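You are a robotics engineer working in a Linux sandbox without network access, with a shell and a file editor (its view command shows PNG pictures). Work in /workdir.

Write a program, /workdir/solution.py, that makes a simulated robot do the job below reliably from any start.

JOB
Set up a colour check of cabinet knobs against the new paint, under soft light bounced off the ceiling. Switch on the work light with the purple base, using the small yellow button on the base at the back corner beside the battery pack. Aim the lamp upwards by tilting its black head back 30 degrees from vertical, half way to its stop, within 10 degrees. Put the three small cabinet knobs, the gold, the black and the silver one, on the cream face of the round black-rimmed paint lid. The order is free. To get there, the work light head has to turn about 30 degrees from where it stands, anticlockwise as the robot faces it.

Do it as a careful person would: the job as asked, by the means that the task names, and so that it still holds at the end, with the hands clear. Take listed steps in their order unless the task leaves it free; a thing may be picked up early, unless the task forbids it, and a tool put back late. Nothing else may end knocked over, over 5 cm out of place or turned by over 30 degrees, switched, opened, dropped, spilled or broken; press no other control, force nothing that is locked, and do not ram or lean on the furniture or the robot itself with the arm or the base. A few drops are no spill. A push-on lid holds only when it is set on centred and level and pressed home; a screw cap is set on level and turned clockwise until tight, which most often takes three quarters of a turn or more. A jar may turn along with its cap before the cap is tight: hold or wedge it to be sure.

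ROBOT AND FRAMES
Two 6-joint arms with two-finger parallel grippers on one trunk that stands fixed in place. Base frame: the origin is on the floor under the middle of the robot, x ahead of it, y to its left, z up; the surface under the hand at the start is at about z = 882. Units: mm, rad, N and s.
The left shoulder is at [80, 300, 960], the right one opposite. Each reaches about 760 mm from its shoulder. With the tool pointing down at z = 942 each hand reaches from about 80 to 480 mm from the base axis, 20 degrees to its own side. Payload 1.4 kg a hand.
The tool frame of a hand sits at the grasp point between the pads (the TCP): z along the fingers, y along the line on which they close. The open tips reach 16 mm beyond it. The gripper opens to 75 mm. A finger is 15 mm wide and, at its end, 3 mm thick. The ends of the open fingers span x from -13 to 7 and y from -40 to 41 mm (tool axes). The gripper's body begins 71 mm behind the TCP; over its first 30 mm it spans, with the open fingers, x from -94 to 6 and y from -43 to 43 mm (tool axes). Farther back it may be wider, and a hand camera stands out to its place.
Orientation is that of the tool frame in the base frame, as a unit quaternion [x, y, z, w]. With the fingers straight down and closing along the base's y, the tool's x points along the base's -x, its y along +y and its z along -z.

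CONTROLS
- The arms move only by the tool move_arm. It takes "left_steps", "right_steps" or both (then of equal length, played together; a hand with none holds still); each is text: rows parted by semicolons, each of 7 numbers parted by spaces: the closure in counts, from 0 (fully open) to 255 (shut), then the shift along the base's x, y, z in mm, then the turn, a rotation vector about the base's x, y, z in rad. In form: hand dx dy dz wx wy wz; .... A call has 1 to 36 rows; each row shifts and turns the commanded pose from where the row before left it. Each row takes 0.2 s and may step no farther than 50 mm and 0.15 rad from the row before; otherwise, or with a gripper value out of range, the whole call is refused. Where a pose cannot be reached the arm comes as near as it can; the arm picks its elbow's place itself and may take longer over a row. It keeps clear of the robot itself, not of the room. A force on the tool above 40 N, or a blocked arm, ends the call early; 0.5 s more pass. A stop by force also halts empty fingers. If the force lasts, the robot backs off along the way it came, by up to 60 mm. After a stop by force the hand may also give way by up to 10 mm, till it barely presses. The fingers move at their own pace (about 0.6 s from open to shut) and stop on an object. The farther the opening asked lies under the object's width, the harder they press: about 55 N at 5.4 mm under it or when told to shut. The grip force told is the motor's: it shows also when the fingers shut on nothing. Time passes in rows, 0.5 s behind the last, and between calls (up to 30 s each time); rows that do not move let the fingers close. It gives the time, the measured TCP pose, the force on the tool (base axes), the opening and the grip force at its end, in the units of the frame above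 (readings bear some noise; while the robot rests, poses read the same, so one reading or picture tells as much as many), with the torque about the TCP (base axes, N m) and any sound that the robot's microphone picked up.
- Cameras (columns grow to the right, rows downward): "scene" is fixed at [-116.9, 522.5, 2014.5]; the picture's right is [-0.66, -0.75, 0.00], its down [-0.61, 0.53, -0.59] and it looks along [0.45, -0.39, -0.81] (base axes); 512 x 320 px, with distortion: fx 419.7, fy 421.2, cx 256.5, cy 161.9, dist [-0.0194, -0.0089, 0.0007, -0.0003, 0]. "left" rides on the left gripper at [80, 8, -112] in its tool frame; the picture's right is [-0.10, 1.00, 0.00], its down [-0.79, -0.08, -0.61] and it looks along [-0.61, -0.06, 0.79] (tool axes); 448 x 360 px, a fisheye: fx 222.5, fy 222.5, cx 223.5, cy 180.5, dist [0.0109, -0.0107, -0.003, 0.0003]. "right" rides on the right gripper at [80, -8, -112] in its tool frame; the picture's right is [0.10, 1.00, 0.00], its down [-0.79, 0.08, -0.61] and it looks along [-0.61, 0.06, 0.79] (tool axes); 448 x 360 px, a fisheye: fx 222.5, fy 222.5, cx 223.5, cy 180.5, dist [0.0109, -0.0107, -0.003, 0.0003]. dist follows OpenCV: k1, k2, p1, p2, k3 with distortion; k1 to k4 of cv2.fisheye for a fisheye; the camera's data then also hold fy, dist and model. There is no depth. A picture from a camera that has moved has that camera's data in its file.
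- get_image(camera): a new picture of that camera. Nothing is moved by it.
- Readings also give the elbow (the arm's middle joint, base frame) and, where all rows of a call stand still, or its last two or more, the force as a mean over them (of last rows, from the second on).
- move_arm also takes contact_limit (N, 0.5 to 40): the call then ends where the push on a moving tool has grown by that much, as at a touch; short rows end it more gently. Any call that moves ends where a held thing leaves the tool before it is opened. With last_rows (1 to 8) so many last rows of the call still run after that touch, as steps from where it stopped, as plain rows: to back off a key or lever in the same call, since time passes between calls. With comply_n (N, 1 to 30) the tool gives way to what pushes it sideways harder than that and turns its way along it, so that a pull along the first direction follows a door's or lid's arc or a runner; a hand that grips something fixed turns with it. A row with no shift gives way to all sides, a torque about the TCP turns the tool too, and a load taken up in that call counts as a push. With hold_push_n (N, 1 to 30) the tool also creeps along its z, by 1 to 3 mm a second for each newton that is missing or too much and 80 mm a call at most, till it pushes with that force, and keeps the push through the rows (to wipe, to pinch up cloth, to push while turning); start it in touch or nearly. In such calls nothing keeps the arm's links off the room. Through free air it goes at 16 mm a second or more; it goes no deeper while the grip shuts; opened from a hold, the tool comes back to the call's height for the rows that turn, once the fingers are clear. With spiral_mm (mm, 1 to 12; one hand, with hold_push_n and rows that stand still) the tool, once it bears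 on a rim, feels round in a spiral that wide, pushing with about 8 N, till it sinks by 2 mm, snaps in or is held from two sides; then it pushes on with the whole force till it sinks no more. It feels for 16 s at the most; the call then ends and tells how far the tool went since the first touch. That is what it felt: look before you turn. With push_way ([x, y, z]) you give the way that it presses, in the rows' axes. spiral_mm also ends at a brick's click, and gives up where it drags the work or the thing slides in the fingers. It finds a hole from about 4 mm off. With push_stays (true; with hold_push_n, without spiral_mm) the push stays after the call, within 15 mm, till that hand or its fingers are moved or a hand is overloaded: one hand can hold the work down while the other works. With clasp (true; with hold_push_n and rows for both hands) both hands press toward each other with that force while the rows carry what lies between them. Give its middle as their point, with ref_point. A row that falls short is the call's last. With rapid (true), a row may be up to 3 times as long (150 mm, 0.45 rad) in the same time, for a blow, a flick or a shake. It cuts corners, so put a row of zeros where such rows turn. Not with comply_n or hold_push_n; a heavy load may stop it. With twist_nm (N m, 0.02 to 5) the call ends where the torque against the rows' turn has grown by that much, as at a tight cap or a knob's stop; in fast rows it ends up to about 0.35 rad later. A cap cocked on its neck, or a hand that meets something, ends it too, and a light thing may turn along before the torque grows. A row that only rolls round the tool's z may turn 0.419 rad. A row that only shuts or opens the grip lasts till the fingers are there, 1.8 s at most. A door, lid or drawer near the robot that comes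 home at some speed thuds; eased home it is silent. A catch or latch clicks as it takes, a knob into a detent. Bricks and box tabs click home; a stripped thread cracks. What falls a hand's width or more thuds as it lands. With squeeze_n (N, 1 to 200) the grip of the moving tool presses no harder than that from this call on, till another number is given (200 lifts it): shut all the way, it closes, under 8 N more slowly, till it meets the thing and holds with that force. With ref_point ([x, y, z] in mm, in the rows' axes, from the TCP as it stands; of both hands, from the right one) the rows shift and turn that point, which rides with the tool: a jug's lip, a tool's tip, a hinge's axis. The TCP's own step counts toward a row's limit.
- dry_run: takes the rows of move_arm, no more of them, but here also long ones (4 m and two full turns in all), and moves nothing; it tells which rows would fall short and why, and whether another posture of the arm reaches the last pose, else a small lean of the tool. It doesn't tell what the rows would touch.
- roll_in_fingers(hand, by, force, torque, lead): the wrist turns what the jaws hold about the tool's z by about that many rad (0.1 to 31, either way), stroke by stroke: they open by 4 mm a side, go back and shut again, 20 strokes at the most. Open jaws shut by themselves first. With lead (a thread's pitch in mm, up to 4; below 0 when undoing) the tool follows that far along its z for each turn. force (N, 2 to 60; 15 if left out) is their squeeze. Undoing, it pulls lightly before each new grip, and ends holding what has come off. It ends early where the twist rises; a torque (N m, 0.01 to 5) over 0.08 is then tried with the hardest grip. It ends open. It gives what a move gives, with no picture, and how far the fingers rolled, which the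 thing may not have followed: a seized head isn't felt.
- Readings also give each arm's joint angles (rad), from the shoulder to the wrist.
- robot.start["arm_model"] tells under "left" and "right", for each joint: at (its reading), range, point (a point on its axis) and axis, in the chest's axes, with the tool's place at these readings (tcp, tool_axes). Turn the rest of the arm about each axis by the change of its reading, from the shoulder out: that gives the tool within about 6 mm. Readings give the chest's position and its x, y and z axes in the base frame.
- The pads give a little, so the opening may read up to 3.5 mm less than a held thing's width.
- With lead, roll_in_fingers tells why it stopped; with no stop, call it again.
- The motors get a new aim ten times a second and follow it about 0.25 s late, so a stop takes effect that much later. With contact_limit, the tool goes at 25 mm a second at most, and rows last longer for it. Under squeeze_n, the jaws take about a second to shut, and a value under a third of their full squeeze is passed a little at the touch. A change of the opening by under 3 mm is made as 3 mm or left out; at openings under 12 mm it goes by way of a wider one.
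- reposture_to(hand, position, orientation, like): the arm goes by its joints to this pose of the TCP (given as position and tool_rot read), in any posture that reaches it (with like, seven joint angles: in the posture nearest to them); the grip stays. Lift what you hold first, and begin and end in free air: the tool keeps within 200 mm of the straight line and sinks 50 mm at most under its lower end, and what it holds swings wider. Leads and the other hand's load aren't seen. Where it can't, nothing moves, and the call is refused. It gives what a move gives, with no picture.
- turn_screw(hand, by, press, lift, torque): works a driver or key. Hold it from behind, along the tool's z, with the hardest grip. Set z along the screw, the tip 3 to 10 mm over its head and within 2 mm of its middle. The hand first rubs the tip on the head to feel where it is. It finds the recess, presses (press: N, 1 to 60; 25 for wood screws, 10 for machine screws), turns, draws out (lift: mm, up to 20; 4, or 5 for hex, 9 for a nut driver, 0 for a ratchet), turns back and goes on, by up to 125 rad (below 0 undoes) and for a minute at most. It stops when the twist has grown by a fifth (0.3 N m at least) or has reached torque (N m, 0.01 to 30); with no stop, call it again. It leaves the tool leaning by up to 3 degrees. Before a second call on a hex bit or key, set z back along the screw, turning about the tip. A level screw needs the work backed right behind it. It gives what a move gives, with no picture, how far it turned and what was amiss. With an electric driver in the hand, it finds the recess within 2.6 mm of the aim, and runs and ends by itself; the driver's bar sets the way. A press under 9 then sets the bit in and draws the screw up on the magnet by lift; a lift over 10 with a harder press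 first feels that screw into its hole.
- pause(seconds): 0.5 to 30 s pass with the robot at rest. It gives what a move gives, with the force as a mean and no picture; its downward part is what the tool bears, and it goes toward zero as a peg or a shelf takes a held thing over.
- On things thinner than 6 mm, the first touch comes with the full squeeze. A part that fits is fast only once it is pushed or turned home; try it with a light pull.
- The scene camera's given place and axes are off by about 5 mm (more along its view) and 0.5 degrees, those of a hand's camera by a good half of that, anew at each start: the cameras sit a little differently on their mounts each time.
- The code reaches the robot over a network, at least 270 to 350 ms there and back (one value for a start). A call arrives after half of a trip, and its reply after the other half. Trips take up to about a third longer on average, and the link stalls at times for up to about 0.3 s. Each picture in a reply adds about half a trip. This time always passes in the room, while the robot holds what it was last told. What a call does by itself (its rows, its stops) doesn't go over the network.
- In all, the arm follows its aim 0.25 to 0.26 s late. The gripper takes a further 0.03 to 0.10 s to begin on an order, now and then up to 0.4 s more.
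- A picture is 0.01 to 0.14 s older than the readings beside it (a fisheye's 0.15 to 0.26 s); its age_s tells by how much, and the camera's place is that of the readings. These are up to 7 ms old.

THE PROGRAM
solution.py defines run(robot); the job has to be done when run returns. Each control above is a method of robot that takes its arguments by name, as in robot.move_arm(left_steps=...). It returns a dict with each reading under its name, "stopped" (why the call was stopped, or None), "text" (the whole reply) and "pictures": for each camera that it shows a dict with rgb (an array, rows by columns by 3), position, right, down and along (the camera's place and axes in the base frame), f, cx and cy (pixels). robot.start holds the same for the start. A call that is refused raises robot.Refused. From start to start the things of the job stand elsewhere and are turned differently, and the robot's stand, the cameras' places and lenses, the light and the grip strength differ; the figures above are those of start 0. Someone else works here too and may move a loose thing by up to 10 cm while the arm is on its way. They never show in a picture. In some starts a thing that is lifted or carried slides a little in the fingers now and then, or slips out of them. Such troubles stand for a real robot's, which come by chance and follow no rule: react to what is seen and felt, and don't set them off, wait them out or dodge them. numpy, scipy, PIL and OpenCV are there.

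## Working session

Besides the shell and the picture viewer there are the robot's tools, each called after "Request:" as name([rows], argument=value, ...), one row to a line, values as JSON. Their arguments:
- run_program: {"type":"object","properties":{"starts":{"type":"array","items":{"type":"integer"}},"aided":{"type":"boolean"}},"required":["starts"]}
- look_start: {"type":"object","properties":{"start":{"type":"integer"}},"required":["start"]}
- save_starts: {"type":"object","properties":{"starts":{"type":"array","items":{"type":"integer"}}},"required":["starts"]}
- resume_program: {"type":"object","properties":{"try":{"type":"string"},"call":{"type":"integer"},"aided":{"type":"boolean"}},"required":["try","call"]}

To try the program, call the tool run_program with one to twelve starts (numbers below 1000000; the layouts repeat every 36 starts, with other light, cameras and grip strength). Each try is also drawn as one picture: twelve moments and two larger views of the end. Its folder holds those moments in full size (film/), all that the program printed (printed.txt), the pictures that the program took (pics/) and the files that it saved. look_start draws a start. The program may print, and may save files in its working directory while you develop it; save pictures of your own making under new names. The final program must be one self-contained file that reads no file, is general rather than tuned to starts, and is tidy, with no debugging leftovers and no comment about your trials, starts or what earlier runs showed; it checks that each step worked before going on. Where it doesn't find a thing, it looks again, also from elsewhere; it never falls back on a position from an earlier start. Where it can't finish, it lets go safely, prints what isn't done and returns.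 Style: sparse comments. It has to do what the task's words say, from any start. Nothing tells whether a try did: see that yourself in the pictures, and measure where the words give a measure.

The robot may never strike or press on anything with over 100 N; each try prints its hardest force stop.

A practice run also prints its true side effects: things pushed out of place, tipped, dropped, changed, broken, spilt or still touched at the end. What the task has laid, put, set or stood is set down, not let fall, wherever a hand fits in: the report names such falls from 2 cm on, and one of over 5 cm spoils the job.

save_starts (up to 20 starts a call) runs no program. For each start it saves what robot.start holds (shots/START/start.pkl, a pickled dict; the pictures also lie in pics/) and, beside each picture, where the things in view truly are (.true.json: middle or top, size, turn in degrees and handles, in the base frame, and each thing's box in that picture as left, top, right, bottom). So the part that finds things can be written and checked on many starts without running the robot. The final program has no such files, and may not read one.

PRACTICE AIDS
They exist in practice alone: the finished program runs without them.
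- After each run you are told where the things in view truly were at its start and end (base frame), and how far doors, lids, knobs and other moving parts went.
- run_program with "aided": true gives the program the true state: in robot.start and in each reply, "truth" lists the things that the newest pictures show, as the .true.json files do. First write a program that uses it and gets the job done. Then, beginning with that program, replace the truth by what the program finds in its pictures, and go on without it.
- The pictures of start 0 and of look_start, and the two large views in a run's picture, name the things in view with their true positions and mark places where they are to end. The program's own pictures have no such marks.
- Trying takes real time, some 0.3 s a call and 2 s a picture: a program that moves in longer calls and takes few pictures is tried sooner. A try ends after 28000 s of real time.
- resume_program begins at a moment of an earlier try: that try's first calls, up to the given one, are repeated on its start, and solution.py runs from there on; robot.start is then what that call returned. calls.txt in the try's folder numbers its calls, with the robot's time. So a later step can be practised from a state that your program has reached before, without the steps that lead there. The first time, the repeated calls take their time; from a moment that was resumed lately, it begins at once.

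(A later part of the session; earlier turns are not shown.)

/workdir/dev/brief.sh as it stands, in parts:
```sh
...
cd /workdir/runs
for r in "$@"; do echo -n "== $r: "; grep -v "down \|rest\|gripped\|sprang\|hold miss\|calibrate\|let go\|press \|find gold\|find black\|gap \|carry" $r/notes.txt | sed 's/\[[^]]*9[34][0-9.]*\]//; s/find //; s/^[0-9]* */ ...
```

Request:
run_program(starts=[55,56,57,58,59,60,61,62,63,64,65,66])

```text
start 55: the program ran to its end; ended at 406 s after 192 calls; force stops 0; side effects: none; picture: runs/013_start55/film.png
truly, at the start (base frame, mm): work light button middle [553.0, 112.0, 948.0], slid to -0.0 (shut 0.0, open 3.0); work light head middle [609.0, -9.0, 1030.0], turned to 0.0 degrees (shut 0.0, open 60.0); cabinet knob middle [491.0, -123.0, 929.0], turned 51.0 degrees; paint can lid middle [635.0, -222.0, 918.0], turned -90.0 degrees; cabinet knob middle [418.0, -107.0, 929.0], turned -89.0 degrees; cabinet knob middle [436.0, -186.0, 929.0], turned 12.0 degrees; flat screwdriver middle [529.0, -322.0, 929.0], turned 18.0 degrees; dishwasher rinse button middle [388.0, -425.0, 755.0], slid to -0.0 (shut 0.0, open 3.0); dishwasher start button middle [388.0, -485.0, 755.0], slid to -0.0 (shut 0.0, open 3.0); dishwasher cancel button middle [388.0, -545.0, 755.0], slid to -0.0 (shut 0.0, open 3.0); terry rag middle [540.0, 464.0, 927.0], its own corners [[456.0, 501.0, 922.0], [426.0, 458.0, 925.0], [596.0, 460.0, 933.0], [644.0, 513.0, 919.0]], 35% lying open; peninsula top drawer middle [605.0, 276.0, 774.0], slid to 0.0 (shut 0.0, open 400.0); battery pack middle [545.0, 55.0, 968.0], turned 45.0 degrees; paint brush middle [498.0, -605.0, 959.0], turned -170.0 degrees; work light middle [570.0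, 30.0, 980.0], turned 45.0 degrees; small terry rag middle [690.0, 401.0, 929.0], its own corners [[719.0, 498.0, 921.0], [686.0, 490.0, 933.0], [666.0, 315.0, 925.0], [719.0, 301.0, 918.0]], 33% lying open
truly, at the end (base frame, mm): work light button middle [553.0, 112.0, 948.0], slid to -0.0 (shut 0.0, open 3.0); work light head middle [609.0, -9.0, 1030.0], turned to 29.2 degrees (shut 0.0, open 60.0); cabinet knob middle [639.0, -190.0, 936.0], turned 39.0 degrees; paint can lid middle [635.0, -222.0, 918.0], turned -90.0 degrees; cabinet knob middle [606.0, -220.0, 936.0], turned -109.0 degrees; cabinet knob middle [646.0, -239.0, 936.0], turned 0.0 degrees; flat screwdriver middle [529.0, -322.0, 929.0], turned 18.0 degrees; paint brush middle [498.0, -605.0, 959.0], turned -170.0 degrees; dishwasher rinse button middle [388.0, -425.0, 755.0], slid to -0.0 (shut 0.0, open 3.0); dishwasher start button middle [388.0, -485.0, 755.0], slid to -0.0 (shut 0.0, open 3.0); roller cover middle [502.0, -691.0, 982.0], turned -162.0 degrees; cardboard insert middle [555.0, -650.0, 935.0], turned -169.0 degrees; painting set box middle [555.0, -650.0, 949.0], turned -169.0 degrees; paint pail middle [695.0, -375.0, 998.0], turned -90.0 degrees; plaster flake middle [287.0, -852.0, 916.0], turned -40.0 degrees
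truly, parts that move: work light button slides from 0 (shut) to 3 (open) mm: -0 at the start, -0 to 0.6 on the way, -0 at the end; work light head turns from 0 (shut) to 60 (open) degrees: 0 at the start, 0 to 29.2 on the way, 29.2 at the end; dishwasher rinse button slides from 0 (shut) to 3 (open) mm: -0 at the start, -0 to -0 on the way, -0 at the end; dishwasher start button slides from 0 (shut) to 3 (open) mm: -0 at the start, -0 to -0 on the way, -0 at the end; dishwasher cancel button slides from 0 (shut) to 3 (open) mm: -0 at the start, -0 to -0 on the way, -0 at the end; peninsula top drawer slides from 0 (shut) to 400 (open) mm: 0 at the start, 0 to 0 on the way, 0 at the end; dishwasher door turns from 0 (shut) to 88 (open) degrees: -0 at the start, -0 to -0 on the way, -0 at the end

start 56: the program ran to its end; ended at 415 s after 192 calls; force stops 0; side effects: none; picture: runs/013_start56/film.png
truly, at the start (base frame, mm): work light button middle [553.0, 112.0, 948.0], slid to -0.0 (shut 0.0, open 3.0); work light head middle [609.0, -9.0, 1030.0], turned to 0.0 degrees (shut 0.0, open 60.0); cabinet knob middle [497.0, -114.0, 929.0], turned -178.0 degrees; paint can lid middle [635.0, -222.0, 918.0], turned -90.0 degrees; cabinet knob middle [399.0, -70.0, 929.0], turned -176.0 degrees; cabinet knob middle [444.0, -219.0, 929.0], turned -42.0 degrees; flat screwdriver middle [529.0, -322.0, 929.0], turned 18.0 degrees; dishwasher rinse button middle [388.0, -425.0, 755.0], slid to -0.0 (shut 0.0, open 3.0); dishwasher start button middle [388.0, -485.0, 755.0], slid to -0.0 (shut 0.0, open 3.0); terry rag middle [540.0, 464.0, 927.0], its own corners [[456.0, 501.0, 922.0], [426.0, 458.0, 925.0], [596.0, 460.0, 933.0],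 [644.0, 513.0, 919.0]], 35% lying open; dishwasher cancel button middle [388.0, -545.0, 755.0], slid to -0.0 (shut 0.0, open 3.0); peninsula top drawer middle [605.0, 276.0, 774.0], slid to 0.0 (shut 0.0, open 400.0); battery pack middle [545.0, 55.0, 968.0], turned 45.0 degrees; paint brush middle [498.0, -605.0, 959.0], turned -170.0 degrees; work light middle [570.0, 30.0, 980.0], turned 45.0 degrees; small terry rag middle [690.0, 401.0, 929.0], its own corners [[719.0, 498.0, 921.0], [686.0, 490.0, 933.0], [666.0, 315.0, 925.0], [719.0, 301.0, 918.0]], 33% lying open
truly, at the end (base frame, mm): work light button middle [553.0, 112.0, 948.0], slid to -0.0 (shut 0.0, open 3.0); work light head middle [609.0, -9.0, 1030.0], turned to 29.0 degrees (shut 0.0, open 60.0); cabinet knob middle [640.0, -190.0, 936.0], turned 169.0 degrees; paint can lid middle [635.0, -222.0, 918.0], turned -90.0 degrees; cabinet knob middle [604.0, -220.0, 936.0], turned 158.0 degrees; cabinet knob middle [645.0, -237.0, 936.0], turned -48.0 degrees; flat screwdriver middle [529.0, -322.0, 929.0], turned 18.0 degrees; paint brush middle [498.0, -605.0, 959.0], turned -170.0 degrees; dishwasher rinse button middle [388.0, -425.0, 755.0], slid to -0.0 (shut 0.0, open 3.0); roller cover middle [502.0, -691.0, 982.0], turned -162.0 degrees; terry rag middle [540.0, 464.0, 927.0], its own corners [[456.0, 501.0, 922.0], [426.0, 458.0, 925.0], [596.0, 460.0, 933.0], [644.0, 513.0, 919.0]], 35% lying open; cardboard insert middle [555.0, -650.0, 935.0], turned -169.0 degrees; painting set box middle [555.0, -650.0, 949.0], turned -169.0 degrees; paint pail middle [695.0, -375.0, 998.0], turned -90.0 degrees
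truly, parts that move: work light button slides from 0 (shut) to 3 (open) mm: -0 at the start, -0 to 1.9 on the way, -0 at the end; work light head turns from 0 (shut) to 60 (open) degrees: 0 at the start, 0 to 29 on the way, 29 at the end; dishwasher rinse button slides from 0 (shut) to 3 (open) mm: -0 at the start, -0 to -0 on the way, -0 at the end; dishwasher start button slides from 0 (shut) to 3 (open) mm: -0 at the start, -0 to -0 on the way, -0 at the end; dishwasher cancel button slides from 0 (shut) to 3 (open) mm: -0 at the start, -0 to -0 on the way, -0 at the end; peninsula top drawer slides from 0 (shut) to 400 (open) mm: 0 at the start, 0 to 0 on the way, 0 at the end; dishwasher door turns from 0 (shut) to 88 (open) degrees: -0 at the start, -0 to -0 on the way, -0 at the end

start 57: the program ran to its end; ended at 420 s after 192 calls; force stops 0; side effects: none; picture: runs/013_start57/film.png
truly, at the start (base frame, mm): work light button middle [553.0, 212.0, 948.0], slid to -0.0 (shut 0.0, open 3.0); work light head middle [609.0, 91.0, 1030.0], turned to 0.0 degrees (shut 0.0, open 60.0); cabinet knob middle [486.0, -43.0, 929.0], turned -52.0 degrees; paint can lid middle [635.0, -122.0, 918.0], turned -90.0 degrees; cabinet knob middle [430.0, -21.0, 929.0], turned -141.0 degrees; cabinet knob middle [432.0, -119.0, 929.0], turned -160.0 degrees; dishwasher rinse button middle [388.0, -325.0, 755.0], slid to -0.0 (shut 0.0, open 3.0); dishwasher start button middle [388.0, -385.0, 755.0], slid to -0.0 (shut 0.0, open 3.0); flat screwdriver middle [529.0, -222.0, 929.0], turned 18.0 degrees; dishwasher cancel button middle [388.0, -445.0, 755.0], slid to -0.0 (shut 0.0, open 3.0); paint brush middle [498.0, -505.0, 959.0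], turned -170.0 degrees; battery pack middle [545.0, 155.0, 968.0], turned 45.0 degrees; work light middle [570.0, 130.0, 980.0], turned 45.0 degrees; peninsula top drawer middle [605.0, 376.0, 774.0], slid to 0.0 (shut 0.0, open 400.0); terry rag middle [540.0, 564.0, 927.0], its own corners [[456.0, 601.0, 922.0], [426.0, 558.0, 925.0], [596.0, 560.0, 933.0], [644.0, 613.0, 919.0]], 35% lying open; painting set box middle [555.0, -550.0, 949.0], turned -169.0 degrees
truly, at the end (base frame, mm): work light button middle [553.0, 212.0, 948.0], slid to -0.0 (shut 0.0, open 3.0); work light head middle [609.0, 91.0, 1030.0], turned to 29.2 degrees (shut 0.0, open 60.0); cabinet knob middle [632.0, -90.0, 936.0], turned -42.0 degrees; paint can lid middle [635.0, -122.0, 918.0], turned -90.0 degrees; cabinet knob middle [603.0, -124.0, 936.0], turned -161.0 degrees; cabinet knob middle [647.0, -135.0, 936.0], turned -172.0 degrees; paint brush middle [498.0, -505.0, 959.0], turned -170.0 degrees; roller cover middle [502.0, -591.0, 982.0], turned -162.0 degrees; flat screwdriver middle [529.0, -222.0, 929.0], turned 18.0 degrees; cardboard insert middle [555.0, -550.0, 935.0], turned -169.0 degrees; painting set box middle [555.0, -550.0, 949.0], turned -169.0 degrees; dishwasher start button middle [388.0, -385.0, 755.0], slid to -0.0 (shut 0.0, open 3.0); dishwasher rinse button middle [388.0, -325.0, 755.0], slid to -0.0 (shut 0.0, open 3.0); plaster flake middle [287.0, -752.0, 916.0], turned -40.0 degrees; terry rag middle [540.0, 564.0, 927.0], its own corners [[456.0, 601.0, 922.0], [426.0, 558.0, 925.0], [596.0, 560.0, 933.0], [644.0, 613.0, 919.0]], 35% lying open; crumpled shrink wrap middle [410.0, -766.0, 929.0], its own corners [[324.0, -705.0, 921.0],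 [352.0, -840.0, 923.0], [479.0, -819.0, 917.0], [462.0, -701.0, 915.0]], 47% lying open
truly, parts that move: work light button slides from 0 (shut) to 3 (open) mm: -0 at the start, -0 to 1.4 on the way, -0 at the end; work light head turns from 0 (shut) to 60 (open) degrees: 0 at the start, 0 to 29.2 on the way, 29.2 at the end; dishwasher rinse button slides from 0 (shut) to 3 (open) mm: -0 at the start, -0 to -0 on the way, -0 at the end; dishwasher start button slides from 0 (shut) to 3 (open) mm: -0 at the start, -0 to -0 on the way, -0 at the end; dishwasher cancel button slides from 0 (shut) to 3 (open) mm: -0 at the start, -0 to -0 on the way, -0 at the end; peninsula top drawer slides from 0 (shut) to 400 (open) mm: 0 at the start, 0 to 0 on the way, 0 at the end

start 58: the program ran to its end; ended at 762 s after 338 calls; force stops 0; side effects: none; picture: runs/013_start58/film.png
truly, at the start (base frame, mm): work light button middle [553.0, 262.0, 948.0], slid to -0.0 (shut 0.0, open 3.0); work light head middle [609.0, 141.0, 1030.0], turned to 0.0 degrees (shut 0.0, open 60.0); cabinet knob middle [507.0, 24.0, 929.0], turned 169.0 degrees; paint can lid middle [635.0, -72.0, 918.0], turned -90.0 degrees; cabinet knob middle [416.0, 68.0, 929.0], turned 72.0 degrees; cabinet knob middle [501.0, -70.0, 929.0], turned 21.0 degrees; dishwasher rinse button middle [388.0, -275.0, 755.0], slid to -0.0 (shut 0.0, open 3.0); dishwasher start button middle [388.0, -335.0, 755.0], slid to -0.0 (shut 0.0, open 3.0); dishwasher cancel button middle [388.0, -395.0, 755.0], slid to -0.0 (shut 0.0, open 3.0); flat screwdriver middle [529.0, -172.0, 929.0], turned 18.0 degrees; paint brush middle [498.0, -455.0, 959.0], turned -170.0 degrees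; battery pack middle [545.0, 205.0, 968.0], turned 45.0 degrees; work light middle [570.0, 180.0, 980.0], turned 45.0 degrees; painting set box middle [555.0, -500.0, 949.0], turned -169.0 degrees; cardboard insert middle [555.0, -500.0, 935.0], turned -169.0 degrees; roller cover middle [502.0, -541.0, 982.0], turned -162.0 degrees
truly, at the end (base frame, mm): work light button middle [553.0, 262.0, 948.0], slid to -0.0 (shut 0.0, open 3.0); work light head middle [610.0, 141.0, 1030.0], turned to 29.8 degrees (shut 0.0, open 60.0); cabinet knob middle [507.0, 24.0, 929.0], turned 169.0 degrees; paint can lid middle [695.0, -59.0, 918.0], turned -88.0 degrees; cabinet knob middle [416.0, 68.0, 929.0], turned 72.0 degrees; cabinet knob middle [503.0, -68.0, 929.0], turned 22.0 degrees; paint brush middle [498.0, -455.0, 959.0], turned -170.0 degrees; roller cover middle [502.0, -541.0, 982.0], turned -162.0 degrees; plaster flake middle [287.0, -702.0, 916.0], turned -40.0 degrees; cardboard insert middle [555.0, -500.0, 935.0], turned -169.0 degrees; painting set box middle [555.0, -500.0, 949.0], turned -169.0 degrees; dishwasher cancel button middle [388.0, -395.0, 755.0], slid to -0.0 (shut 0.0, open 3.0); flat screwdriver middle [529.0, -172.0, 929.0], turned 18.0 degrees; crumpled shrink wrap middle [410.0, -716.0, 929.0], its own corners [[324.0, -655.0, 921.0], [352.0, -790.0, 923.0], [479.0, -769.0, 917.0], [462.0, -651.0, 915.0]], 47% lying open; dishwasher start button middle [388.0, -335.0, 755.0], slid to -0.0 (shut 0.0, open 3.0); dishwasher rinse button middle [388.0, -275.0, 755.0], slid to -0.0 (shut 0.0, open 3.0)
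truly, parts that move: work light button slides from 0 (shut) to 3 (open) mm: -0 at the start, -0 to 1.4 on the way, -0 at the end; work light head turns from 0 (shut) to 60 (open) degrees: 0 at the start, 0 to 29.8 on the way, 29.8 at the end; dishwasher rinse button slides from 0 (shut) to 3 (open) mm: -0 at the start, -0 to -0 on the way, -0 at the end; dishwasher start button slides from 0 (shut) to 3 (open) mm: -0 at the start, -0 to -0 on the way, -0 at the end; dishwasher cancel button slides from 0 (shut) to 3 (open) mm: -0 at the start, -0 to -0 on the way, -0 at the end; peninsula top drawer slides from 0 (shut) to 400 (open) mm: 0 at the start, 0 to 0 on the way, 0 at the end
Not done, knobs onto the lid: not seen on the lid: gold, black, silver

start 59: the program ran to its end; ended at 414 s after 192 calls; force stops 0; side effects: none; picture: runs/013_start59/film.png
truly, at the start (base frame, mm): work light button middle [553.0, 212.0, 948.0], slid to -0.0 (shut 0.0, open 3.0); work light head middle [609.0, 91.0, 1030.0], turned to 0.0 degrees (shut 0.0, open 60.0); cabinet knob middle [521.0, -63.0, 929.0], turned 144.0 degrees; paint can lid middle [635.0, -122.0, 918.0], turned -90.0 degrees; cabinet knob middle [418.0, 52.0, 929.0], turned 163.0 degrees; cabinet knob middle [424.0, -134.0, 929.0], turned 156.0 degrees; dishwasher rinse button middle [388.0, -325.0, 755.0], slid to -0.0 (shut 0.0, open 3.0); dishwasher start button middle [388.0, -385.0, 755.0], slid to -0.0 (shut 0.0, open 3.0); flat screwdriver middle [529.0, -222.0, 929.0], turned 18.0 degrees; dishwasher cancel button middle [388.0, -445.0, 755.0], slid to -0.0 (shut 0.0, open 3.0); paint brush middle [498.0, -505.0, 959.0], turned -170.0 degrees; battery pack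 middle [545.0, 155.0, 968.0], turned 45.0 degrees; work light middle [570.0, 130.0, 980.0], turned 45.0 degrees; peninsula top drawer middle [605.0, 376.0, 774.0], slid to 0.0 (shut 0.0, open 400.0); terry rag middle [540.0, 564.0, 927.0], its own corners [[456.0, 601.0, 922.0], [426.0, 558.0, 925.0], [596.0, 560.0, 933.0], [644.0, 613.0, 919.0]], 35% lying open; painting set box middle [555.0, -550.0, 949.0], turned -169.0 degrees
truly, at the end (base frame, mm): work light button middle [553.0, 212.0, 948.0], slid to -0.0 (shut 0.0, open 3.0); work light head middle [609.0, 91.0, 1030.0], turned to 27.3 degrees (shut 0.0, open 60.0); cabinet knob middle [636.0, -88.0, 936.0], turned 137.0 degrees; paint can lid middle [635.0, -122.0, 918.0], turned -90.0 degrees; cabinet knob middle [604.0, -124.0, 936.0], turned 136.0 degrees; cabinet knob middle [648.0, -135.0, 936.0], turned 147.0 degrees; paint brush middle [498.0, -505.0, 959.0], turned -170.0 degrees; roller cover middle [502.0, -591.0, 982.0], turned -162.0 degrees; flat screwdriver middle [529.0, -222.0, 929.0], turned 18.0 degrees; cardboard insert middle [555.0, -550.0, 935.0], turned -169.0 degrees; painting set box middle [555.0, -550.0, 949.0], turned -169.0 degrees; dishwasher start button middle [388.0, -385.0, 755.0], slid to -0.0 (shut 0.0, open 3.0); dishwasher rinse button middle [388.0, -325.0, 755.0], slid to -0.0 (shut 0.0, open 3.0); plaster flake middle [287.0, -752.0, 916.0], turned -40.0 degrees; terry rag middle [540.0, 564.0, 927.0], its own corners [[456.0, 601.0, 922.0], [426.0, 558.0, 925.0], [596.0, 560.0, 933.0], [644.0, 613.0, 919.0]], 35% lying open; crumpled shrink wrap middle [410.0, -766.0, 929.0], its own corners [[324.0, -705.0, 921.0], [352.0, -840.0, 923.0], [479.0, -819.0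, 917.0], [462.0, -701.0, 915.0]], 47% lying open
truly, parts that move: work light button slides from 0 (shut) to 3 (open) mm: -0 at the start, -0 to 1.4 on the way, -0 at the end; work light head turns from 0 (shut) to 60 (open) degrees: 0 at the start, 0 to 27.3 on the way, 27.3 at the end; dishwasher rinse button slides from 0 (shut) to 3 (open) mm: -0 at the start, -0 to -0 on the way, -0 at the end; dishwasher start button slides from 0 (shut) to 3 (open) mm: -0 at the start, -0 to -0 on the way, -0 at the end; dishwasher cancel button slides from 0 (shut) to 3 (open) mm: -0 at the start, -0 to -0 on the way, -0 at the end; peninsula top drawer slides from 0 (shut) to 400 (open) mm: 0 at the start, 0 to 0 on the way, 0 at the end

start 60: the program ran to its end; ended at 405 s after 186 calls; force stops 0; side effects: none; picture: runs/013_start60/film.png
truly, at the start (base frame, mm): work light button middle [553.0, 112.0, 948.0], slid to -0.0 (shut 0.0, open 3.0); work light head middle [609.0, -9.0, 1030.0], turned to 0.0 degrees (shut 0.0, open 60.0); cabinet knob middle [526.0, -125.0, 929.0], turned -36.0 degrees; paint can lid middle [635.0, -222.0, 918.0], turned -90.0 degrees; cabinet knob middle [426.0, -93.0, 929.0], turned 85.0 degrees; cabinet knob middle [486.0, -236.0, 929.0], turned 102.0 degrees; flat screwdriver middle [529.0, -322.0, 929.0], turned 18.0 degrees; dishwasher rinse button middle [388.0, -425.0, 755.0], slid to -0.0 (shut 0.0, open 3.0); dishwasher start button middle [388.0, -485.0, 755.0], slid to -0.0 (shut 0.0, open 3.0); terry rag middle [540.0, 464.0, 927.0], its own corners [[456.0, 501.0, 922.0], [426.0, 458.0, 925.0], [596.0, 460.0, 933.0], [644.0, 513.0, 919.0]], 35% lying open; dishwasher cancel button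 middle [388.0, -545.0, 755.0], slid to -0.0 (shut 0.0, open 3.0); peninsula top drawer middle [605.0, 276.0, 774.0], slid to 0.0 (shut 0.0, open 400.0); battery pack middle [545.0, 55.0, 968.0], turned 45.0 degrees; paint brush middle [498.0, -605.0, 959.0], turned -170.0 degrees; work light middle [570.0, 30.0, 980.0], turned 45.0 degrees; small terry rag middle [690.0, 401.0, 929.0], its own corners [[719.0, 498.0, 921.0], [686.0, 490.0, 933.0], [666.0, 315.0, 925.0], [719.0, 301.0, 918.0]], 33% lying open
truly, at the end (base frame, mm): work light button middle [553.0, 112.0, 948.0], slid to -0.0 (shut 0.0, open 3.0); work light head middle [609.0, -9.0, 1030.0], turned to 29.5 degrees (shut 0.0, open 60.0); cabinet knob middle [638.0, -189.0, 936.0], turned -45.0 degrees; paint can lid middle [635.0, -222.0, 918.0], turned -90.0 degrees; cabinet knob middle [607.0, -217.0, 936.0], turned 64.0 degrees; cabinet knob middle [645.0, -236.0, 936.0], turned 100.0 degrees; flat screwdriver middle [529.0, -322.0, 929.0], turned 18.0 degrees; paint brush middle [498.0, -605.0, 959.0], turned -170.0 degrees; roller cover middle [502.0, -691.0, 982.0], turned -162.0 degrees; terry rag middle [540.0, 464.0, 927.0], its own corners [[456.0, 501.0, 922.0], [426.0, 458.0, 925.0], [596.0, 460.0, 933.0], [644.0, 513.0, 919.0]], 35% lying open; cardboard insert middle [555.0, -650.0, 935.0], turned -169.0 degrees; painting set box middle [555.0, -650.0, 949.0], turned -169.0 degrees; paint pail middle [695.0, -375.0, 998.0], turned -90.0 degrees
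truly, parts that move: work light button slides from 0 (shut) to 3 (open) mm: -0 at the start, -0 to 0.9 on the way, -0 at the end; work light head turns from 0 (shut) to 60 (open) degrees: 0 at the start, 0 to 29.5 on the way, 29.5 at the end; dishwasher rinse button slides from 0 (shut) to 3 (open) mm: -0 at the start, -0 to -0 on the way, -0 at the end; dishwasher start button slides from 0 (shut) to 3 (open) mm: -0 at the start, -0 to -0 on the way, -0 at the end; dishwasher cancel button slides from 0 (shut) to 3 (open) mm: -0 at the start, -0 to -0 on the way, -0 at the end; peninsula top drawer slides from 0 (shut) to 400 (open) mm: 0 at the start, 0 to 0 on the way, 0 at the end; dishwasher door turns from 0 (shut) to 88 (open) degrees: -0 at the start, -0 to -0 on the way, -0 at the end

start 61: the program ran to its end; ended at 425 s after 192 calls; force stops 0; side effects: none; picture: runs/013_start61/film.png
truly, at the start (base frame, mm): work light button middle [553.0, 112.0, 948.0], slid to -0.0 (shut 0.0, open 3.0); work light head middle [609.0, -9.0, 1030.0], turned to 0.0 degrees (shut 0.0, open 60.0); cabinet knob middle [505.0, -189.0, 929.0], turned -13.0 degrees; paint can lid middle [635.0, -222.0, 918.0], turned -90.0 degrees; cabinet knob middle [408.0, -104.0, 929.0], turned 160.0 degrees; cabinet knob middle [422.0, -237.0, 929.0], turned 173.0 degrees; flat screwdriver middle [529.0, -322.0, 929.0], turned 18.0 degrees; dishwasher rinse button middle [388.0, -425.0, 755.0], slid to -0.0 (shut 0.0, open 3.0); dishwasher start button middle [388.0, -485.0, 755.0], slid to -0.0 (shut 0.0, open 3.0); terry rag middle [540.0, 464.0, 927.0], its own corners [[456.0, 501.0, 922.0], [426.0, 458.0, 925.0], [596.0, 460.0, 933.0],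 [644.0, 513.0, 919.0]], 35% lying open; dishwasher cancel button middle [388.0, -545.0, 755.0], slid to -0.0 (shut 0.0, open 3.0); peninsula top drawer middle [605.0, 276.0, 774.0], slid to 0.0 (shut 0.0, open 400.0); battery pack middle [545.0, 55.0, 968.0], turned 45.0 degrees; paint brush middle [498.0, -605.0, 959.0], turned -170.0 degrees; work light middle [570.0, 30.0, 980.0], turned 45.0 degrees; small terry rag middle [690.0, 401.0, 929.0], its own corners [[719.0, 498.0, 921.0], [686.0, 490.0, 933.0], [666.0, 315.0, 925.0], [719.0, 301.0, 918.0]], 33% lying open
truly, at the end (base frame, mm): work light button middle [553.0, 112.0, 948.0], slid to -0.0 (shut 0.0, open 3.0); work light head middle [609.0, -9.0, 1030.0], turned to 28.8 degrees (shut 0.0, open 60.0); cabinet knob middle [635.0, -190.0, 936.0], turned -16.0 degrees; paint can lid middle [635.0, -222.0, 918.0], turned -90.0 degrees; cabinet knob middle [603.0, -219.0, 936.0], turned 139.0 degrees; cabinet knob middle [644.0, -238.0, 936.0], turned 170.0 degrees; flat screwdriver middle [529.0, -322.0, 929.0], turned 18.0 degrees; paint brush middle [498.0, -605.0, 959.0], turned -170.0 degrees; roller cover middle [502.0, -691.0, 982.0], turned -162.0 degrees; terry rag middle [540.0, 464.0, 927.0], its own corners [[456.0, 501.0, 922.0], [426.0, 458.0, 925.0], [596.0, 460.0, 933.0], [644.0, 513.0, 919.0]], 35% lying open; cardboard insert middle [555.0, -650.0, 935.0], turned -169.0 degrees; painting set box middle [555.0, -650.0, 949.0], turned -169.0 degrees
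truly, parts that move: work light button slides from 0 (shut) to 3 (open) mm: -0 at the start, -0 to 1.8 on the way, -0 at the end; work light head turns from 0 (shut) to 60 (open) degrees: 0 at the start, 0 to 28.8 on the way, 28.8 at the end; dishwasher rinse button slides from 0 (shut) to 3 (open) mm: -0 at the start, -0 to -0 on the way, -0 at the end; dishwasher start button slides from 0 (shut) to 3 (open) mm: -0 at the start, -0 to -0 on the way, -0 at the end; dishwasher cancel button slides from 0 (shut) to 3 (open) mm: -0 at the start, -0 to -0 on the way, -0 at the end; peninsula top drawer slides from 0 (shut) to 400 (open) mm: 0 at the start, 0 to 0 on the way, 0 at the end; dishwasher door turns from 0 (shut) to 88 (open) degrees: -0 at the start, -0 to -0 on the way, -0 at the end

start 62: the program ran to its end; ended at 424 s after 192 calls; force stops 0; side effects: none; picture: runs/013_start62/film.png
truly, at the start (base frame, mm): work light button middle [553.0, 212.0, 948.0], slid to -0.0 (shut 0.0, open 3.0); work light head middle [609.0, 91.0, 1030.0], turned to 0.0 degrees (shut 0.0, open 60.0); cabinet knob middle [487.0, -22.0, 929.0], turned 119.0 degrees; paint can lid middle [635.0, -122.0, 918.0], turned -90.0 degrees; cabinet knob middle [397.0, 72.0, 929.0], turned -162.0 degrees; cabinet knob middle [436.0, -119.0, 929.0], turned 135.0 degrees; dishwasher rinse button middle [388.0, -325.0, 755.0], slid to -0.0 (shut 0.0, open 3.0); dishwasher start button middle [388.0, -385.0, 755.0], slid to -0.0 (shut 0.0, open 3.0); flat screwdriver middle [529.0, -222.0, 929.0], turned 18.0 degrees; dishwasher cancel button middle [388.0, -445.0, 755.0], slid to -0.0 (shut 0.0, open 3.0); paint brush middle [498.0, -505.0, 959.0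], turned -170.0 degrees; battery pack middle [545.0, 155.0, 968.0], turned 45.0 degrees; work light middle [570.0, 130.0, 980.0], turned 45.0 degrees; peninsula top drawer middle [605.0, 376.0, 774.0], slid to 0.0 (shut 0.0, open 400.0); painting set box middle [555.0, -550.0, 949.0], turned -169.0 degrees; cardboard insert middle [555.0, -550.0, 935.0], turned -169.0 degrees
truly, at the end (base frame, mm): work light button middle [553.0, 213.0, 948.0], slid to -0.0 (shut 0.0, open 3.0); work light head middle [609.0, 91.0, 1030.0], turned to 29.1 degrees (shut 0.0, open 60.0); cabinet knob middle [629.0, -90.0, 936.0], turned 106.0 degrees; paint can lid middle [635.0, -122.0, 918.0], turned -90.0 degrees; cabinet knob middle [594.0, -127.0, 936.0], turned 169.0 degrees; cabinet knob middle [638.0, -138.0, 936.0], turned 125.0 degrees; paint brush middle [498.0, -505.0, 959.0], turned -170.0 degrees; roller cover middle [502.0, -591.0, 982.0], turned -162.0 degrees; flat screwdriver middle [529.0, -222.0, 929.0], turned 18.0 degrees; dishwasher start button middle [388.0, -385.0, 755.0], slid to -0.0 (shut 0.0, open 3.0); cardboard insert middle [555.0, -550.0, 935.0], turned -169.0 degrees; painting set box middle [555.0, -550.0, 949.0], turned -169.0 degrees; dishwasher rinse button middle [388.0, -325.0, 755.0], slid to -0.0 (shut 0.0, open 3.0); plaster flake middle [287.0, -752.0, 916.0], turned -40.0 degrees; crumpled shrink wrap middle [410.0, -766.0, 929.0], its own corners [[324.0, -705.0, 921.0], [352.0, -840.0, 923.0], [479.0, -819.0, 917.0], [462.0, -701.0, 915.0]], 47% lying open
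truly, parts that move: work light button slides from 0 (shut) to 3 (open) mm: -0 at the start, -0 to 1.1 on the way, -0 at the end; work light head turns from 0 (shut) to 60 (open) degrees: 0 at the start, 0 to 29.1 on the way, 29.1 at the end; dishwasher rinse button slides from 0 (shut) to 3 (open) mm: -0 at the start, -0 to -0 on the way, -0 at the end; dishwasher start button slides from 0 (shut) to 3 (open) mm: -0 at the start, -0 to -0 on the way, -0 at the end; dishwasher cancel button slides from 0 (shut) to 3 (open) mm: -0 at the start, -0 to -0 on the way, -0 at the end; peninsula top drawer slides from 0 (shut) to 400 (open) mm: 0 at the start, 0 to 0 on the way, 0 at the end

start 63: the program ran to its end; ended at 419 s after 189 calls; force stops 0; side effects: none; picture: runs/013_start63/film.png
truly, at the start (base frame, mm): work light button middle [553.0, 112.0, 948.0], slid to -0.0 (shut 0.0, open 3.0); work light head middle [609.0, -9.0, 1030.0], turned to 0.0 degrees (shut 0.0, open 60.0); cabinet knob middle [526.0, -159.0, 929.0], turned -50.0 degrees; paint can lid middle [645.0, -179.0, 918.0], turned 179.0 degrees; cabinet knob middle [403.0, -95.0, 929.0], turned -169.0 degrees; cabinet knob middle [443.0, -190.0, 929.0], turned 50.0 degrees; flat screwdriver middle [529.0, -322.0, 929.0], turned 18.0 degrees; dishwasher rinse button middle [388.0, -425.0, 755.0], slid to -0.0 (shut 0.0, open 3.0); dishwasher start button middle [388.0, -485.0, 755.0], slid to -0.0 (shut 0.0, open 3.0); terry rag middle [540.0, 464.0, 927.0], its own corners [[456.0, 501.0, 922.0], [426.0, 458.0, 925.0], [596.0, 460.0, 933.0], [644.0, 513.0, 919.0]], 35% lying open; dishwasher cancel button middle [388.0, -545.0, 755.0], slid to -0.0 (shut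 0.0, open 3.0); peninsula top drawer middle [605.0, 276.0, 774.0], slid to 0.0 (shut 0.0, open 400.0); battery pack middle [545.0, 55.0, 968.0], turned 45.0 degrees; paint brush middle [498.0, -605.0, 959.0], turned -170.0 degrees; work light middle [570.0, 30.0, 980.0], turned 45.0 degrees; small terry rag middle [690.0, 401.0, 929.0], its own corners [[719.0, 498.0, 921.0], [686.0, 490.0, 933.0], [666.0, 315.0, 925.0], [719.0, 301.0, 918.0]], 33% lying open
truly, at the end (base frame, mm): work light button middle [553.0, 112.0, 948.0], slid to -0.0 (shut 0.0, open 3.0); work light head middle [610.0, -8.0, 1030.0], turned to 29.5 degrees (shut 0.0, open 60.0); cabinet knob middle [644.0, -148.0, 936.0], turned -52.0 degrees; paint can lid middle [646.0, -179.0, 918.0], turned 179.0 degrees; cabinet knob middle [612.0, -178.0, 936.0], turned 172.0 degrees; cabinet knob middle [654.0, -193.0, 936.0], turned 43.0 degrees; flat screwdriver middle [529.0, -322.0, 929.0], turned 18.0 degrees; paint brush middle [498.0, -605.0, 959.0], turned -170.0 degrees; dishwasher rinse button middle [388.0, -425.0, 755.0], slid to -0.0 (shut 0.0, open 3.0); roller cover middle [502.0, -691.0, 982.0], turned -162.0 degrees; terry rag middle [540.0, 464.0, 927.0], its own corners [[456.0, 501.0, 922.0], [426.0, 458.0, 925.0], [596.0, 460.0, 933.0], [644.0, 513.0, 919.0]], 35% lying open; cardboard insert middle [555.0, -650.0, 935.0], turned -169.0 degrees; painting set box middle [555.0, -650.0, 949.0], turned -169.0 degrees; paint pail middle [695.0, -375.0, 998.0], turned -90.0 degrees
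truly, parts that move: work light button slides from 0 (shut) to 3 (open) mm: -0 at the start, -0 to 1.9 on the way, -0 at the end; work light head turns from 0 (shut) to 60 (open) degrees: 0 at the start, 0 to 29.5 on the way, 29.5 at the end; dishwasher rinse button slides from 0 (shut) to 3 (open) mm: -0 at the start, -0 to -0 on the way, -0 at the end; dishwasher start button slides from 0 (shut) to 3 (open) mm: -0 at the start, -0 to -0 on the way, -0 at the end; dishwasher cancel button slides from 0 (shut) to 3 (open) mm: -0 at the start, -0 to -0 on the way, -0 at the end; peninsula top drawer slides from 0 (shut) to 400 (open) mm: 0 at the start, 0 to 0 on the way, 0 at the end; dishwasher door turns from 0 (shut) to 88 (open) degrees: -0 at the start, -0 to -0 on the way, -0 at the end

start 64: the program ran to its end; ended at 402 s after 188 calls; force stops 0; side effects: none; picture: runs/013_start64/film.png
truly, at the start (base frame, mm): work light button middle [553.0, 112.0, 948.0], slid to -0.0 (shut 0.0, open 3.0); work light head middle [609.0, -9.0, 1030.0], turned to 0.0 degrees (shut 0.0, open 60.0); cabinet knob middle [529.0, -161.0, 929.0], turned -172.0 degrees; paint can lid middle [635.0, -222.0, 918.0], turned -90.0 degrees; cabinet knob middle [482.0, -109.0, 929.0], turned -108.0 degrees; cabinet knob middle [445.0, -177.0, 929.0], turned 149.0 degrees; flat screwdriver middle [529.0, -322.0, 929.0], turned 18.0 degrees; dishwasher rinse button middle [388.0, -425.0, 755.0], slid to -0.0 (shut 0.0, open 3.0); dishwasher start button middle [388.0, -485.0, 755.0], slid to -0.0 (shut 0.0, open 3.0); terry rag middle [540.0, 464.0, 927.0], its own corners [[456.0, 501.0, 922.0], [426.0, 458.0, 925.0], [596.0, 460.0, 933.0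], [644.0, 513.0, 919.0]], 35% lying open; dishwasher cancel button middle [388.0, -545.0, 755.0], slid to -0.0 (shut 0.0, open 3.0); peninsula top drawer middle [605.0, 276.0, 774.0], slid to 0.0 (shut 0.0, open 400.0); battery pack middle [545.0, 55.0, 968.0], turned 45.0 degrees; paint brush middle [498.0, -605.0, 959.0], turned -170.0 degrees; work light middle [570.0, 30.0, 980.0], turned 45.0 degrees; small terry rag middle [690.0, 401.0, 929.0], its own corners [[719.0, 498.0, 921.0], [686.0, 490.0, 933.0], [666.0, 315.0, 925.0], [719.0, 301.0, 918.0]], 33% lying open
truly, at the end (base frame, mm): work light button middle [553.0, 112.0, 948.0], slid to -0.0 (shut 0.0, open 3.0); work light head middle [609.0, -9.0, 1030.0], turned to 29.0 degrees (shut 0.0, open 60.0); cabinet knob middle [639.0, -190.0, 936.0], turned -178.0 degrees; paint can lid middle [635.0, -222.0, 918.0], turned -90.0 degrees; cabinet knob middle [648.0, -238.0, 936.0], turned -127.0 degrees; cabinet knob middle [603.0, -219.0, 936.0], turned 140.0 degrees; flat screwdriver middle [529.0, -322.0, 929.0], turned 18.0 degrees; paint brush middle [498.0, -605.0, 959.0], turned -170.0 degrees; dishwasher rinse button middle [388.0, -425.0, 755.0], slid to -0.0 (shut 0.0, open 3.0); roller cover middle [502.0, -691.0, 982.0], turned -162.0 degrees; terry rag middle [540.0, 464.0, 927.0], its own corners [[456.0, 501.0, 922.0], [426.0, 458.0, 925.0], [596.0, 460.0, 933.0], [644.0, 513.0, 919.0]], 35% lying open; cardboard insert middle [555.0, -650.0, 935.0], turned -169.0 degrees; painting set box middle [555.0, -650.0, 949.0], turned -169.0 degrees; paint pail middle [695.0, -375.0, 998.0], turned -90.0 degrees
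truly, parts that move: work light button slides from 0 (shut) to 3 (open) mm: -0 at the start, -0 to 1.6 on the way, -0 at the end; work light head turns from 0 (shut) to 60 (open) degrees: 0 at the start, 0 to 29 on the way, 29 at the end; dishwasher rinse button slides from 0 (shut) to 3 (open) mm: -0 at the start, -0 to -0 on the way, -0 at the end; dishwasher start button slides from 0 (shut) to 3 (open) mm: -0 at the start, -0 to -0 on the way, -0 at the end; dishwasher cancel button slides from 0 (shut) to 3 (open) mm: -0 at the start, -0 to -0 on the way, -0 at the end; peninsula top drawer slides from 0 (shut) to 400 (open) mm: 0 at the start, 0 to 0 on the way, 0 at the end; dishwasher door turns from 0 (shut) to 88 (open) degrees: -0 at the start, -0 to -0 on the way, -0 at the end

start 65: the program ran to its end; ended at 416 s after 189 calls; force stops 0; side effects: none; picture: runs/013_start65/film.png
truly, at the start (base frame, mm): work light button middle [553.0, 262.0, 948.0], slid to -0.0 (shut 0.0, open 3.0); work light head middle [609.0, 141.0, 1030.0], turned to 0.0 degrees (shut 0.0, open 60.0); cabinet knob middle [422.0, -13.0, 929.0], turned -57.0 degrees; paint can lid middle [630.0, -26.0, 918.0], turned 5.0 degrees; cabinet knob middle [403.0, 96.0, 929.0], turned 179.0 degrees; cabinet knob middle [445.0, -78.0, 929.0], turned -22.0 degrees; dishwasher rinse button middle [388.0, -275.0, 755.0], slid to -0.0 (shut 0.0, open 3.0); dishwasher start button middle [388.0, -335.0, 755.0], slid to -0.0 (shut 0.0, open 3.0); dishwasher cancel button middle [388.0, -395.0, 755.0], slid to -0.0 (shut 0.0, open 3.0); flat screwdriver middle [529.0, -172.0, 929.0], turned 18.0 degrees; paint brush middle [498.0, -455.0, 959.0], turned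 -170.0 degrees; battery pack middle [545.0, 205.0, 968.0], turned 45.0 degrees; work light middle [570.0, 180.0, 980.0], turned 45.0 degrees; painting set box middle [555.0, -500.0, 949.0], turned -169.0 degrees; cardboard insert middle [555.0, -500.0, 935.0], turned -169.0 degrees; roller cover middle [502.0, -541.0, 982.0], turned -162.0 degrees
truly, at the end (base frame, mm): work light button middle [553.0, 262.0, 948.0], slid to -0.0 (shut 0.0, open 3.0); work light head middle [609.0, 141.0, 1030.0], turned to 28.4 degrees (shut 0.0, open 60.0); cabinet knob middle [637.0, -44.0, 936.0], turned -72.0 degrees; paint can lid middle [630.0, -26.0, 918.0], turned 5.0 degrees; cabinet knob middle [588.0, -38.0, 936.0], turned 157.0 degrees; cabinet knob middle [613.0, 0.0, 936.0], turned -24.0 degrees; paint brush middle [498.0, -455.0, 959.0], turned -170.0 degrees; roller cover middle [502.0, -541.0, 982.0], turned -162.0 degrees; plaster flake middle [287.0, -702.0, 916.0], turned -40.0 degrees; cardboard insert middle [555.0, -500.0, 935.0], turned -169.0 degrees; painting set box middle [555.0, -500.0, 949.0], turned -169.0 degrees; crumpled shrink wrap middle [410.0, -716.0, 929.0], its own corners [[324.0, -655.0, 921.0], [352.0, -790.0, 923.0], [479.0, -769.0, 917.0], [462.0, -651.0, 915.0]], 47% lying open; dishwasher cancel button middle [388.0, -395.0, 755.0], slid to -0.0 (shut 0.0, open 3.0); flat screwdriver middle [529.0, -172.0, 929.0], turned 18.0 degrees; dishwasher start button middle [388.0, -335.0, 755.0], slid to -0.0 (shut 0.0, open 3.0); dishwasher rinse button middle [388.0, -275.0, 755.0], slid to -0.0 (shut 0.0, open 3.0)
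truly, parts that move: work light button slides from 0 (shut) to 3 (open) mm: -0 at the start, -0 to 1.3 on the way, -0 at the end; work light head turns from 0 (shut) to 60 (open) degrees: 0 at the start, 0 to 28.4 on the way, 28.4 at the end; dishwasher rinse button slides from 0 (shut) to 3 (open) mm: -0 at the start, -0 to -0 on the way, -0 at the end; dishwasher start button slides from 0 (shut) to 3 (open) mm: -0 at the start, -0 to -0 on the way, -0 at the end; dishwasher cancel button slides from 0 (shut) to 3 (open) mm: -0 at the start, -0 to -0 on the way, -0 at the end; peninsula top drawer slides from 0 (shut) to 400 (open) mm: 0 at the start, 0 to 0 on the way, 0 at the end

start 66: the program ran to its end; ended at 412 s after 193 calls; force stops 0; side effects: none; picture: runs/013_start66/film.png
truly, at the start (base frame, mm): work light button middle [553.0, 112.0, 948.0], slid to -0.0 (shut 0.0, open 3.0); work light head middle [609.0, -9.0, 1030.0], turned to 0.0 degrees (shut 0.0, open 60.0); cabinet knob middle [518.0, -132.0, 929.0], turned -58.0 degrees; paint can lid middle [635.0, -222.0, 918.0], turned -90.0 degrees; cabinet knob middle [411.0, -41.0, 929.0], turned -59.0 degrees; cabinet knob middle [413.0, -164.0, 929.0], turned 22.0 degrees; flat screwdriver middle [529.0, -322.0, 929.0], turned 18.0 degrees; dishwasher rinse button middle [388.0, -425.0, 755.0], slid to -0.0 (shut 0.0, open 3.0); dishwasher start button middle [388.0, -485.0, 755.0], slid to -0.0 (shut 0.0, open 3.0); terry rag middle [540.0, 464.0, 927.0], its own corners [[456.0, 501.0, 922.0], [426.0, 458.0, 925.0], [596.0, 460.0, 933.0], [644.0, 513.0, 919.0]], 35% lying open; dishwasher cancel button middle [388.0, -545.0, 755.0], slid to -0.0 (shut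 0.0, open 3.0); peninsula top drawer middle [605.0, 276.0, 774.0], slid to 0.0 (shut 0.0, open 400.0); battery pack middle [545.0, 55.0, 968.0], turned 45.0 degrees; paint brush middle [498.0, -605.0, 959.0], turned -170.0 degrees; work light middle [570.0, 30.0, 980.0], turned 45.0 degrees; small terry rag middle [690.0, 401.0, 929.0], its own corners [[719.0, 498.0, 921.0], [686.0, 490.0, 933.0], [666.0, 315.0, 925.0], [719.0, 301.0, 918.0]], 33% lying open
truly, at the end (base frame, mm): work light button middle [553.0, 112.0, 948.0], slid to -0.0 (shut 0.0, open 3.0); work light head middle [609.0, -9.0, 1030.0], turned to 28.4 degrees (shut 0.0, open 60.0); cabinet knob middle [639.0, -189.0, 936.0], turned -68.0 degrees; paint can lid middle [635.0, -222.0, 918.0], turned -90.0 degrees; cabinet knob middle [604.0, -218.0, 936.0], turned -90.0 degrees; cabinet knob middle [645.0, -236.0, 936.0], turned 6.0 degrees; flat screwdriver middle [529.0, -322.0, 929.0], turned 18.0 degrees; paint brush middle [498.0, -605.0, 959.0], turned -170.0 degrees; dishwasher rinse button middle [388.0, -425.0, 755.0], slid to -0.0 (shut 0.0, open 3.0); roller cover middle [502.0, -691.0, 982.0], turned -162.0 degrees; cardboard insert middle [555.0, -650.0, 935.0], turned -169.0 degrees; painting set box middle [555.0, -650.0, 949.0], turned -169.0 degrees; paint pail middle [695.0, -375.0, 998.0], turned -90.0 degrees
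truly, parts that move: work light button slides from 0 (shut) to 3 (open) mm: -0 at the start, -0 to 1.7 on the way, -0 at the end; work light head turns from 0 (shut) to 60 (open) degrees: 0 at the start, 0 to 28.4 on the way, 28.4 at the end; dishwasher rinse button slides from 0 (shut) to 3 (open) mm: -0 at the start, -0 to -0 on the way, -0 at the end; dishwasher start button slides from 0 (shut) to 3 (open) mm: -0 at the start, -0 to -0 on the way, -0 at the end; dishwasher cancel button slides from 0 (shut) to 3 (open) mm: -0 at the start, -0 to -0 on the way, -0 at the end; peninsula top drawer slides from 0 (shut) to 400 (open) mm: 0 at the start, 0 to 0 on the way, 0 at the end; dishwasher door turns from 0 (shut) to 88 (open) degrees: -0 at the start, -0 to -0 on the way, -0 at the end
```

```bash
cd /workdir; grep -v "down \|rest\|press " runs/013_start58/notes.txt | cut -c1-150 | head -70; for s in 55 56 57 59 60 61 62 63 64 65 66; do echo -n "$s: "; grep "TROUBLE\|LOST\|glow\|find silver" runs/013_start$s/notes.txt | sed 's/\[[^]]*\]//; s/^[0-9]* *//; s/find silver/S/' | tr '\n' ';' | sed 's/  */ /g'; echo; done
```

```text
19 calibrate 4 [-0.1 0.3 -0.3 2.5 0.1 3.3] [13.1 3.4 -3.9] [-3.4 2.1 -0.7]
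19   find gold 4 [509.1 29.8 937.5] 0.87
19   find black 4 [416.1 74.3 937.5] 0.86
19   find silver 4 [503.6 -65.2 937.5] 0.75
25   find silver 1 [503.6 -65.2 937.5] 0.85
28   find silver 1 [503.1 -65.2 937.5] 0.72
31 pick silver tilt 41 aside 0 miss [-2.9 0.3 -2.4]
32 gap 28.80
36 carry 16 None 28.80
45 let go [498.2 -66.6 942.8]
48 TROUBLE the lid is not where it was
48 let go [ 445.9 -94.7 1083.1]
62   find gold 1 [508.6 29.8 937.5] 0.89
62   find black 1 [416.1 74.3 937.5] 0.85
62   find silver 1 [503.6 -65.2 937.5] 0.80
62 stock [697.7 -56.1] gold [-189.   86.] black [-282.  130.] silver [-194.   -9.] []
68   find silver 1 [503.6 -65.7 937.5] 0.55
71   find silver 1 [505.6 -63.7 937.5] 0.40
74 pick silver tilt 54 aside 0 miss [ 0.3 1.2 -0.2]
75 gap 28.80
79 LOST view
79 carry 16 None 28.80
89 let go [503.1 -63.6 941.3]
92 TROUBLE the lid is not where it was
92 let go [ 456.7 -87.4 1081.1]
102   find gold 1 [508.6 29.8 937.5] 0.91
102   find black 1 [416.1 74.8 937.5] 0.86
102   find silver 1 [506.1 -62.7 937.5] 0.81
102 stock [697.8 -56. ] gold [-189.   86.] black [-282.  131.] silver [-192.   -7.] []
108   find silver 1 [506.1 -62.2 937.5] 0.49
111   find silver 1 [509.1 -61.2 937.5] 0.32
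111 TROUBLE the silver knob is not where it was
111 let go [503.9 -66.2 977.9]
122   find gold 1 [509.1 29.8 937.5] 0.89
122   find black 1 [415.6 73.8 937.5] 0.86
122   find silver 1 [506.6 -63.2 937.5] 0.82
122 stock [697.8 -56. ] gold [-189.   86.] black [-282.  130.] silver [-191.   -7.] []
128   find silver 1 [506.6 -62.2 937.5] 0.54
131   find silver 1 [508.1 -60.7 937.5] 0.36
131 TROUBLE the silver knob is not where it was
131 let go [504.3 -65.1 973.7]
142   find gold 1 [509.1 29.8 937.5] 0.88
142   find black 1 [415.6 74.3 937.5] 0.87
142   find silver 1 [506.6 -62.7 937.5] 0.80
142 stock [697.6 -56. ] gold [-189.   86.] black [-282.  130.] silver [-191.   -7.] []
148   find silver 1 [507.1 -61.7 937.5] 0.56
151   find silver 1 [514.1 -61.2 937.5] 0.19
151 TROUBLE the silver knob is not where it was
151 let go [503.3 -66.3 976.8]
162   find gold 1 [509.1 29.8 937.5] 0.90
162   find black 1 [415.6 74.3 937.5] 0.87
162   find silver 1 [505.6 -63.7 937.5] 0.77
162 stock [697.7 -56.1] gold [-189.   86.] black [-282.  130.] silver [-192.   -8.] []
168   find silver 1 [506.1 -62.7 937.5] 0.57
171   find silver 1 [508.1 -61.2 937.5] 0.32
171 TROUBLE the silver knob is not where it was
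171 let go [503.5 -66. 974. ]
182   find gold 1 [508.6 30.3 937.5] 0.88
182   find black 1 [415.6 73.8 937.5] 0.87
182   find silver 1 [506.1 -63.2 937.5] 0.79
182 stock [697.7 -56.2] gold [-189.   86.] black [-282.  130.] silver [-192.   -7.] []
188   find silver 1 [507.1 -62.7 937.5] 0.54
191   find silver 1 [509.1 -60.7 937.5] 0.36
191 TROUBLE the silver knob is not where it was
191 let go [502.9 -65.6 975.3]
202   find gold 1 [508.6 29.8 937.5] 0.89
202   find black 1 [415.6 73.8 937.5] 0.88
202   find silver 1 [506.6 -63.2 937.5] 0.80
202 stock [697.6 -56. ] gold [-189.   86.] black [-282.  130.] silver [-191.   -7.] []
208   find silver 1 [505.6 -62.7 937.5] 0.55
55: S 4 0.79;S 1 0.84;S 1 0.80;S 1 0.82;S 1 0.52;S 1 0.57;glow 0.37 0;glow 0.98 1;
56: S 4 0.82;S 1 0.85;S 1 0.85;S 1 0.78;S 1 0.44;S 1 0.48;glow 0.34 0;glow 0.94 1;
57: S 4 0.74;S 1 0.83;S 1 0.87;S 1 0.78;S 1 0.58;S 1 0.51;glow 0.42 0;glow 1.15 1;
59: S 4 0.75;S 1 0.83;S 1 0.84;S 1 0.82;S 1 0.58;S 1 0.61;glow 0.38 0;glow 1.05 1;
60: S 4 0.79;S 1 0.85;S 1 0.83;S 1 0.79;S 1 0.48;S 1 0.52;glow 0.38 0;glow 0.96 1;
61: S 4 0.78;S 1 0.81;S 1 0.84;S 1 0.68;S 1 0.52;S 1 0.52;glow 0.39 0;glow 0.99 1;
62: S 4 0.73;S 1 0.78;S 1 0.82;S 1 0.76;S 1 0.53;S 1 0.51;glow 0.41 0;glow 1.06 1;
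63: S 4 0.75;S 1 0.80;S 1 0.81;S 1 0.82;S 1 0.34;S 1 0.31;glow 0.38 0;glow 0.96 1;
64: S 4 0.80;S 1 0.83;S 1 0.83;S 1 0.83;S 1 0.83;S 1 0.83;glow 0.34 0;glow 0.91 1;
65: S 4 0.75;S 1 0.90;S 1 0.71;S 1 0.55;S 1 0.55;S 1 0.56;glow 0.46 0;glow 1.16 1;
66: S 4 0.75;S 1 0.82;S 1 0.78;S 1 0.80;S 1 0.53;S 1 0.48;glow 0.36 0;glow 0.92 1;
```

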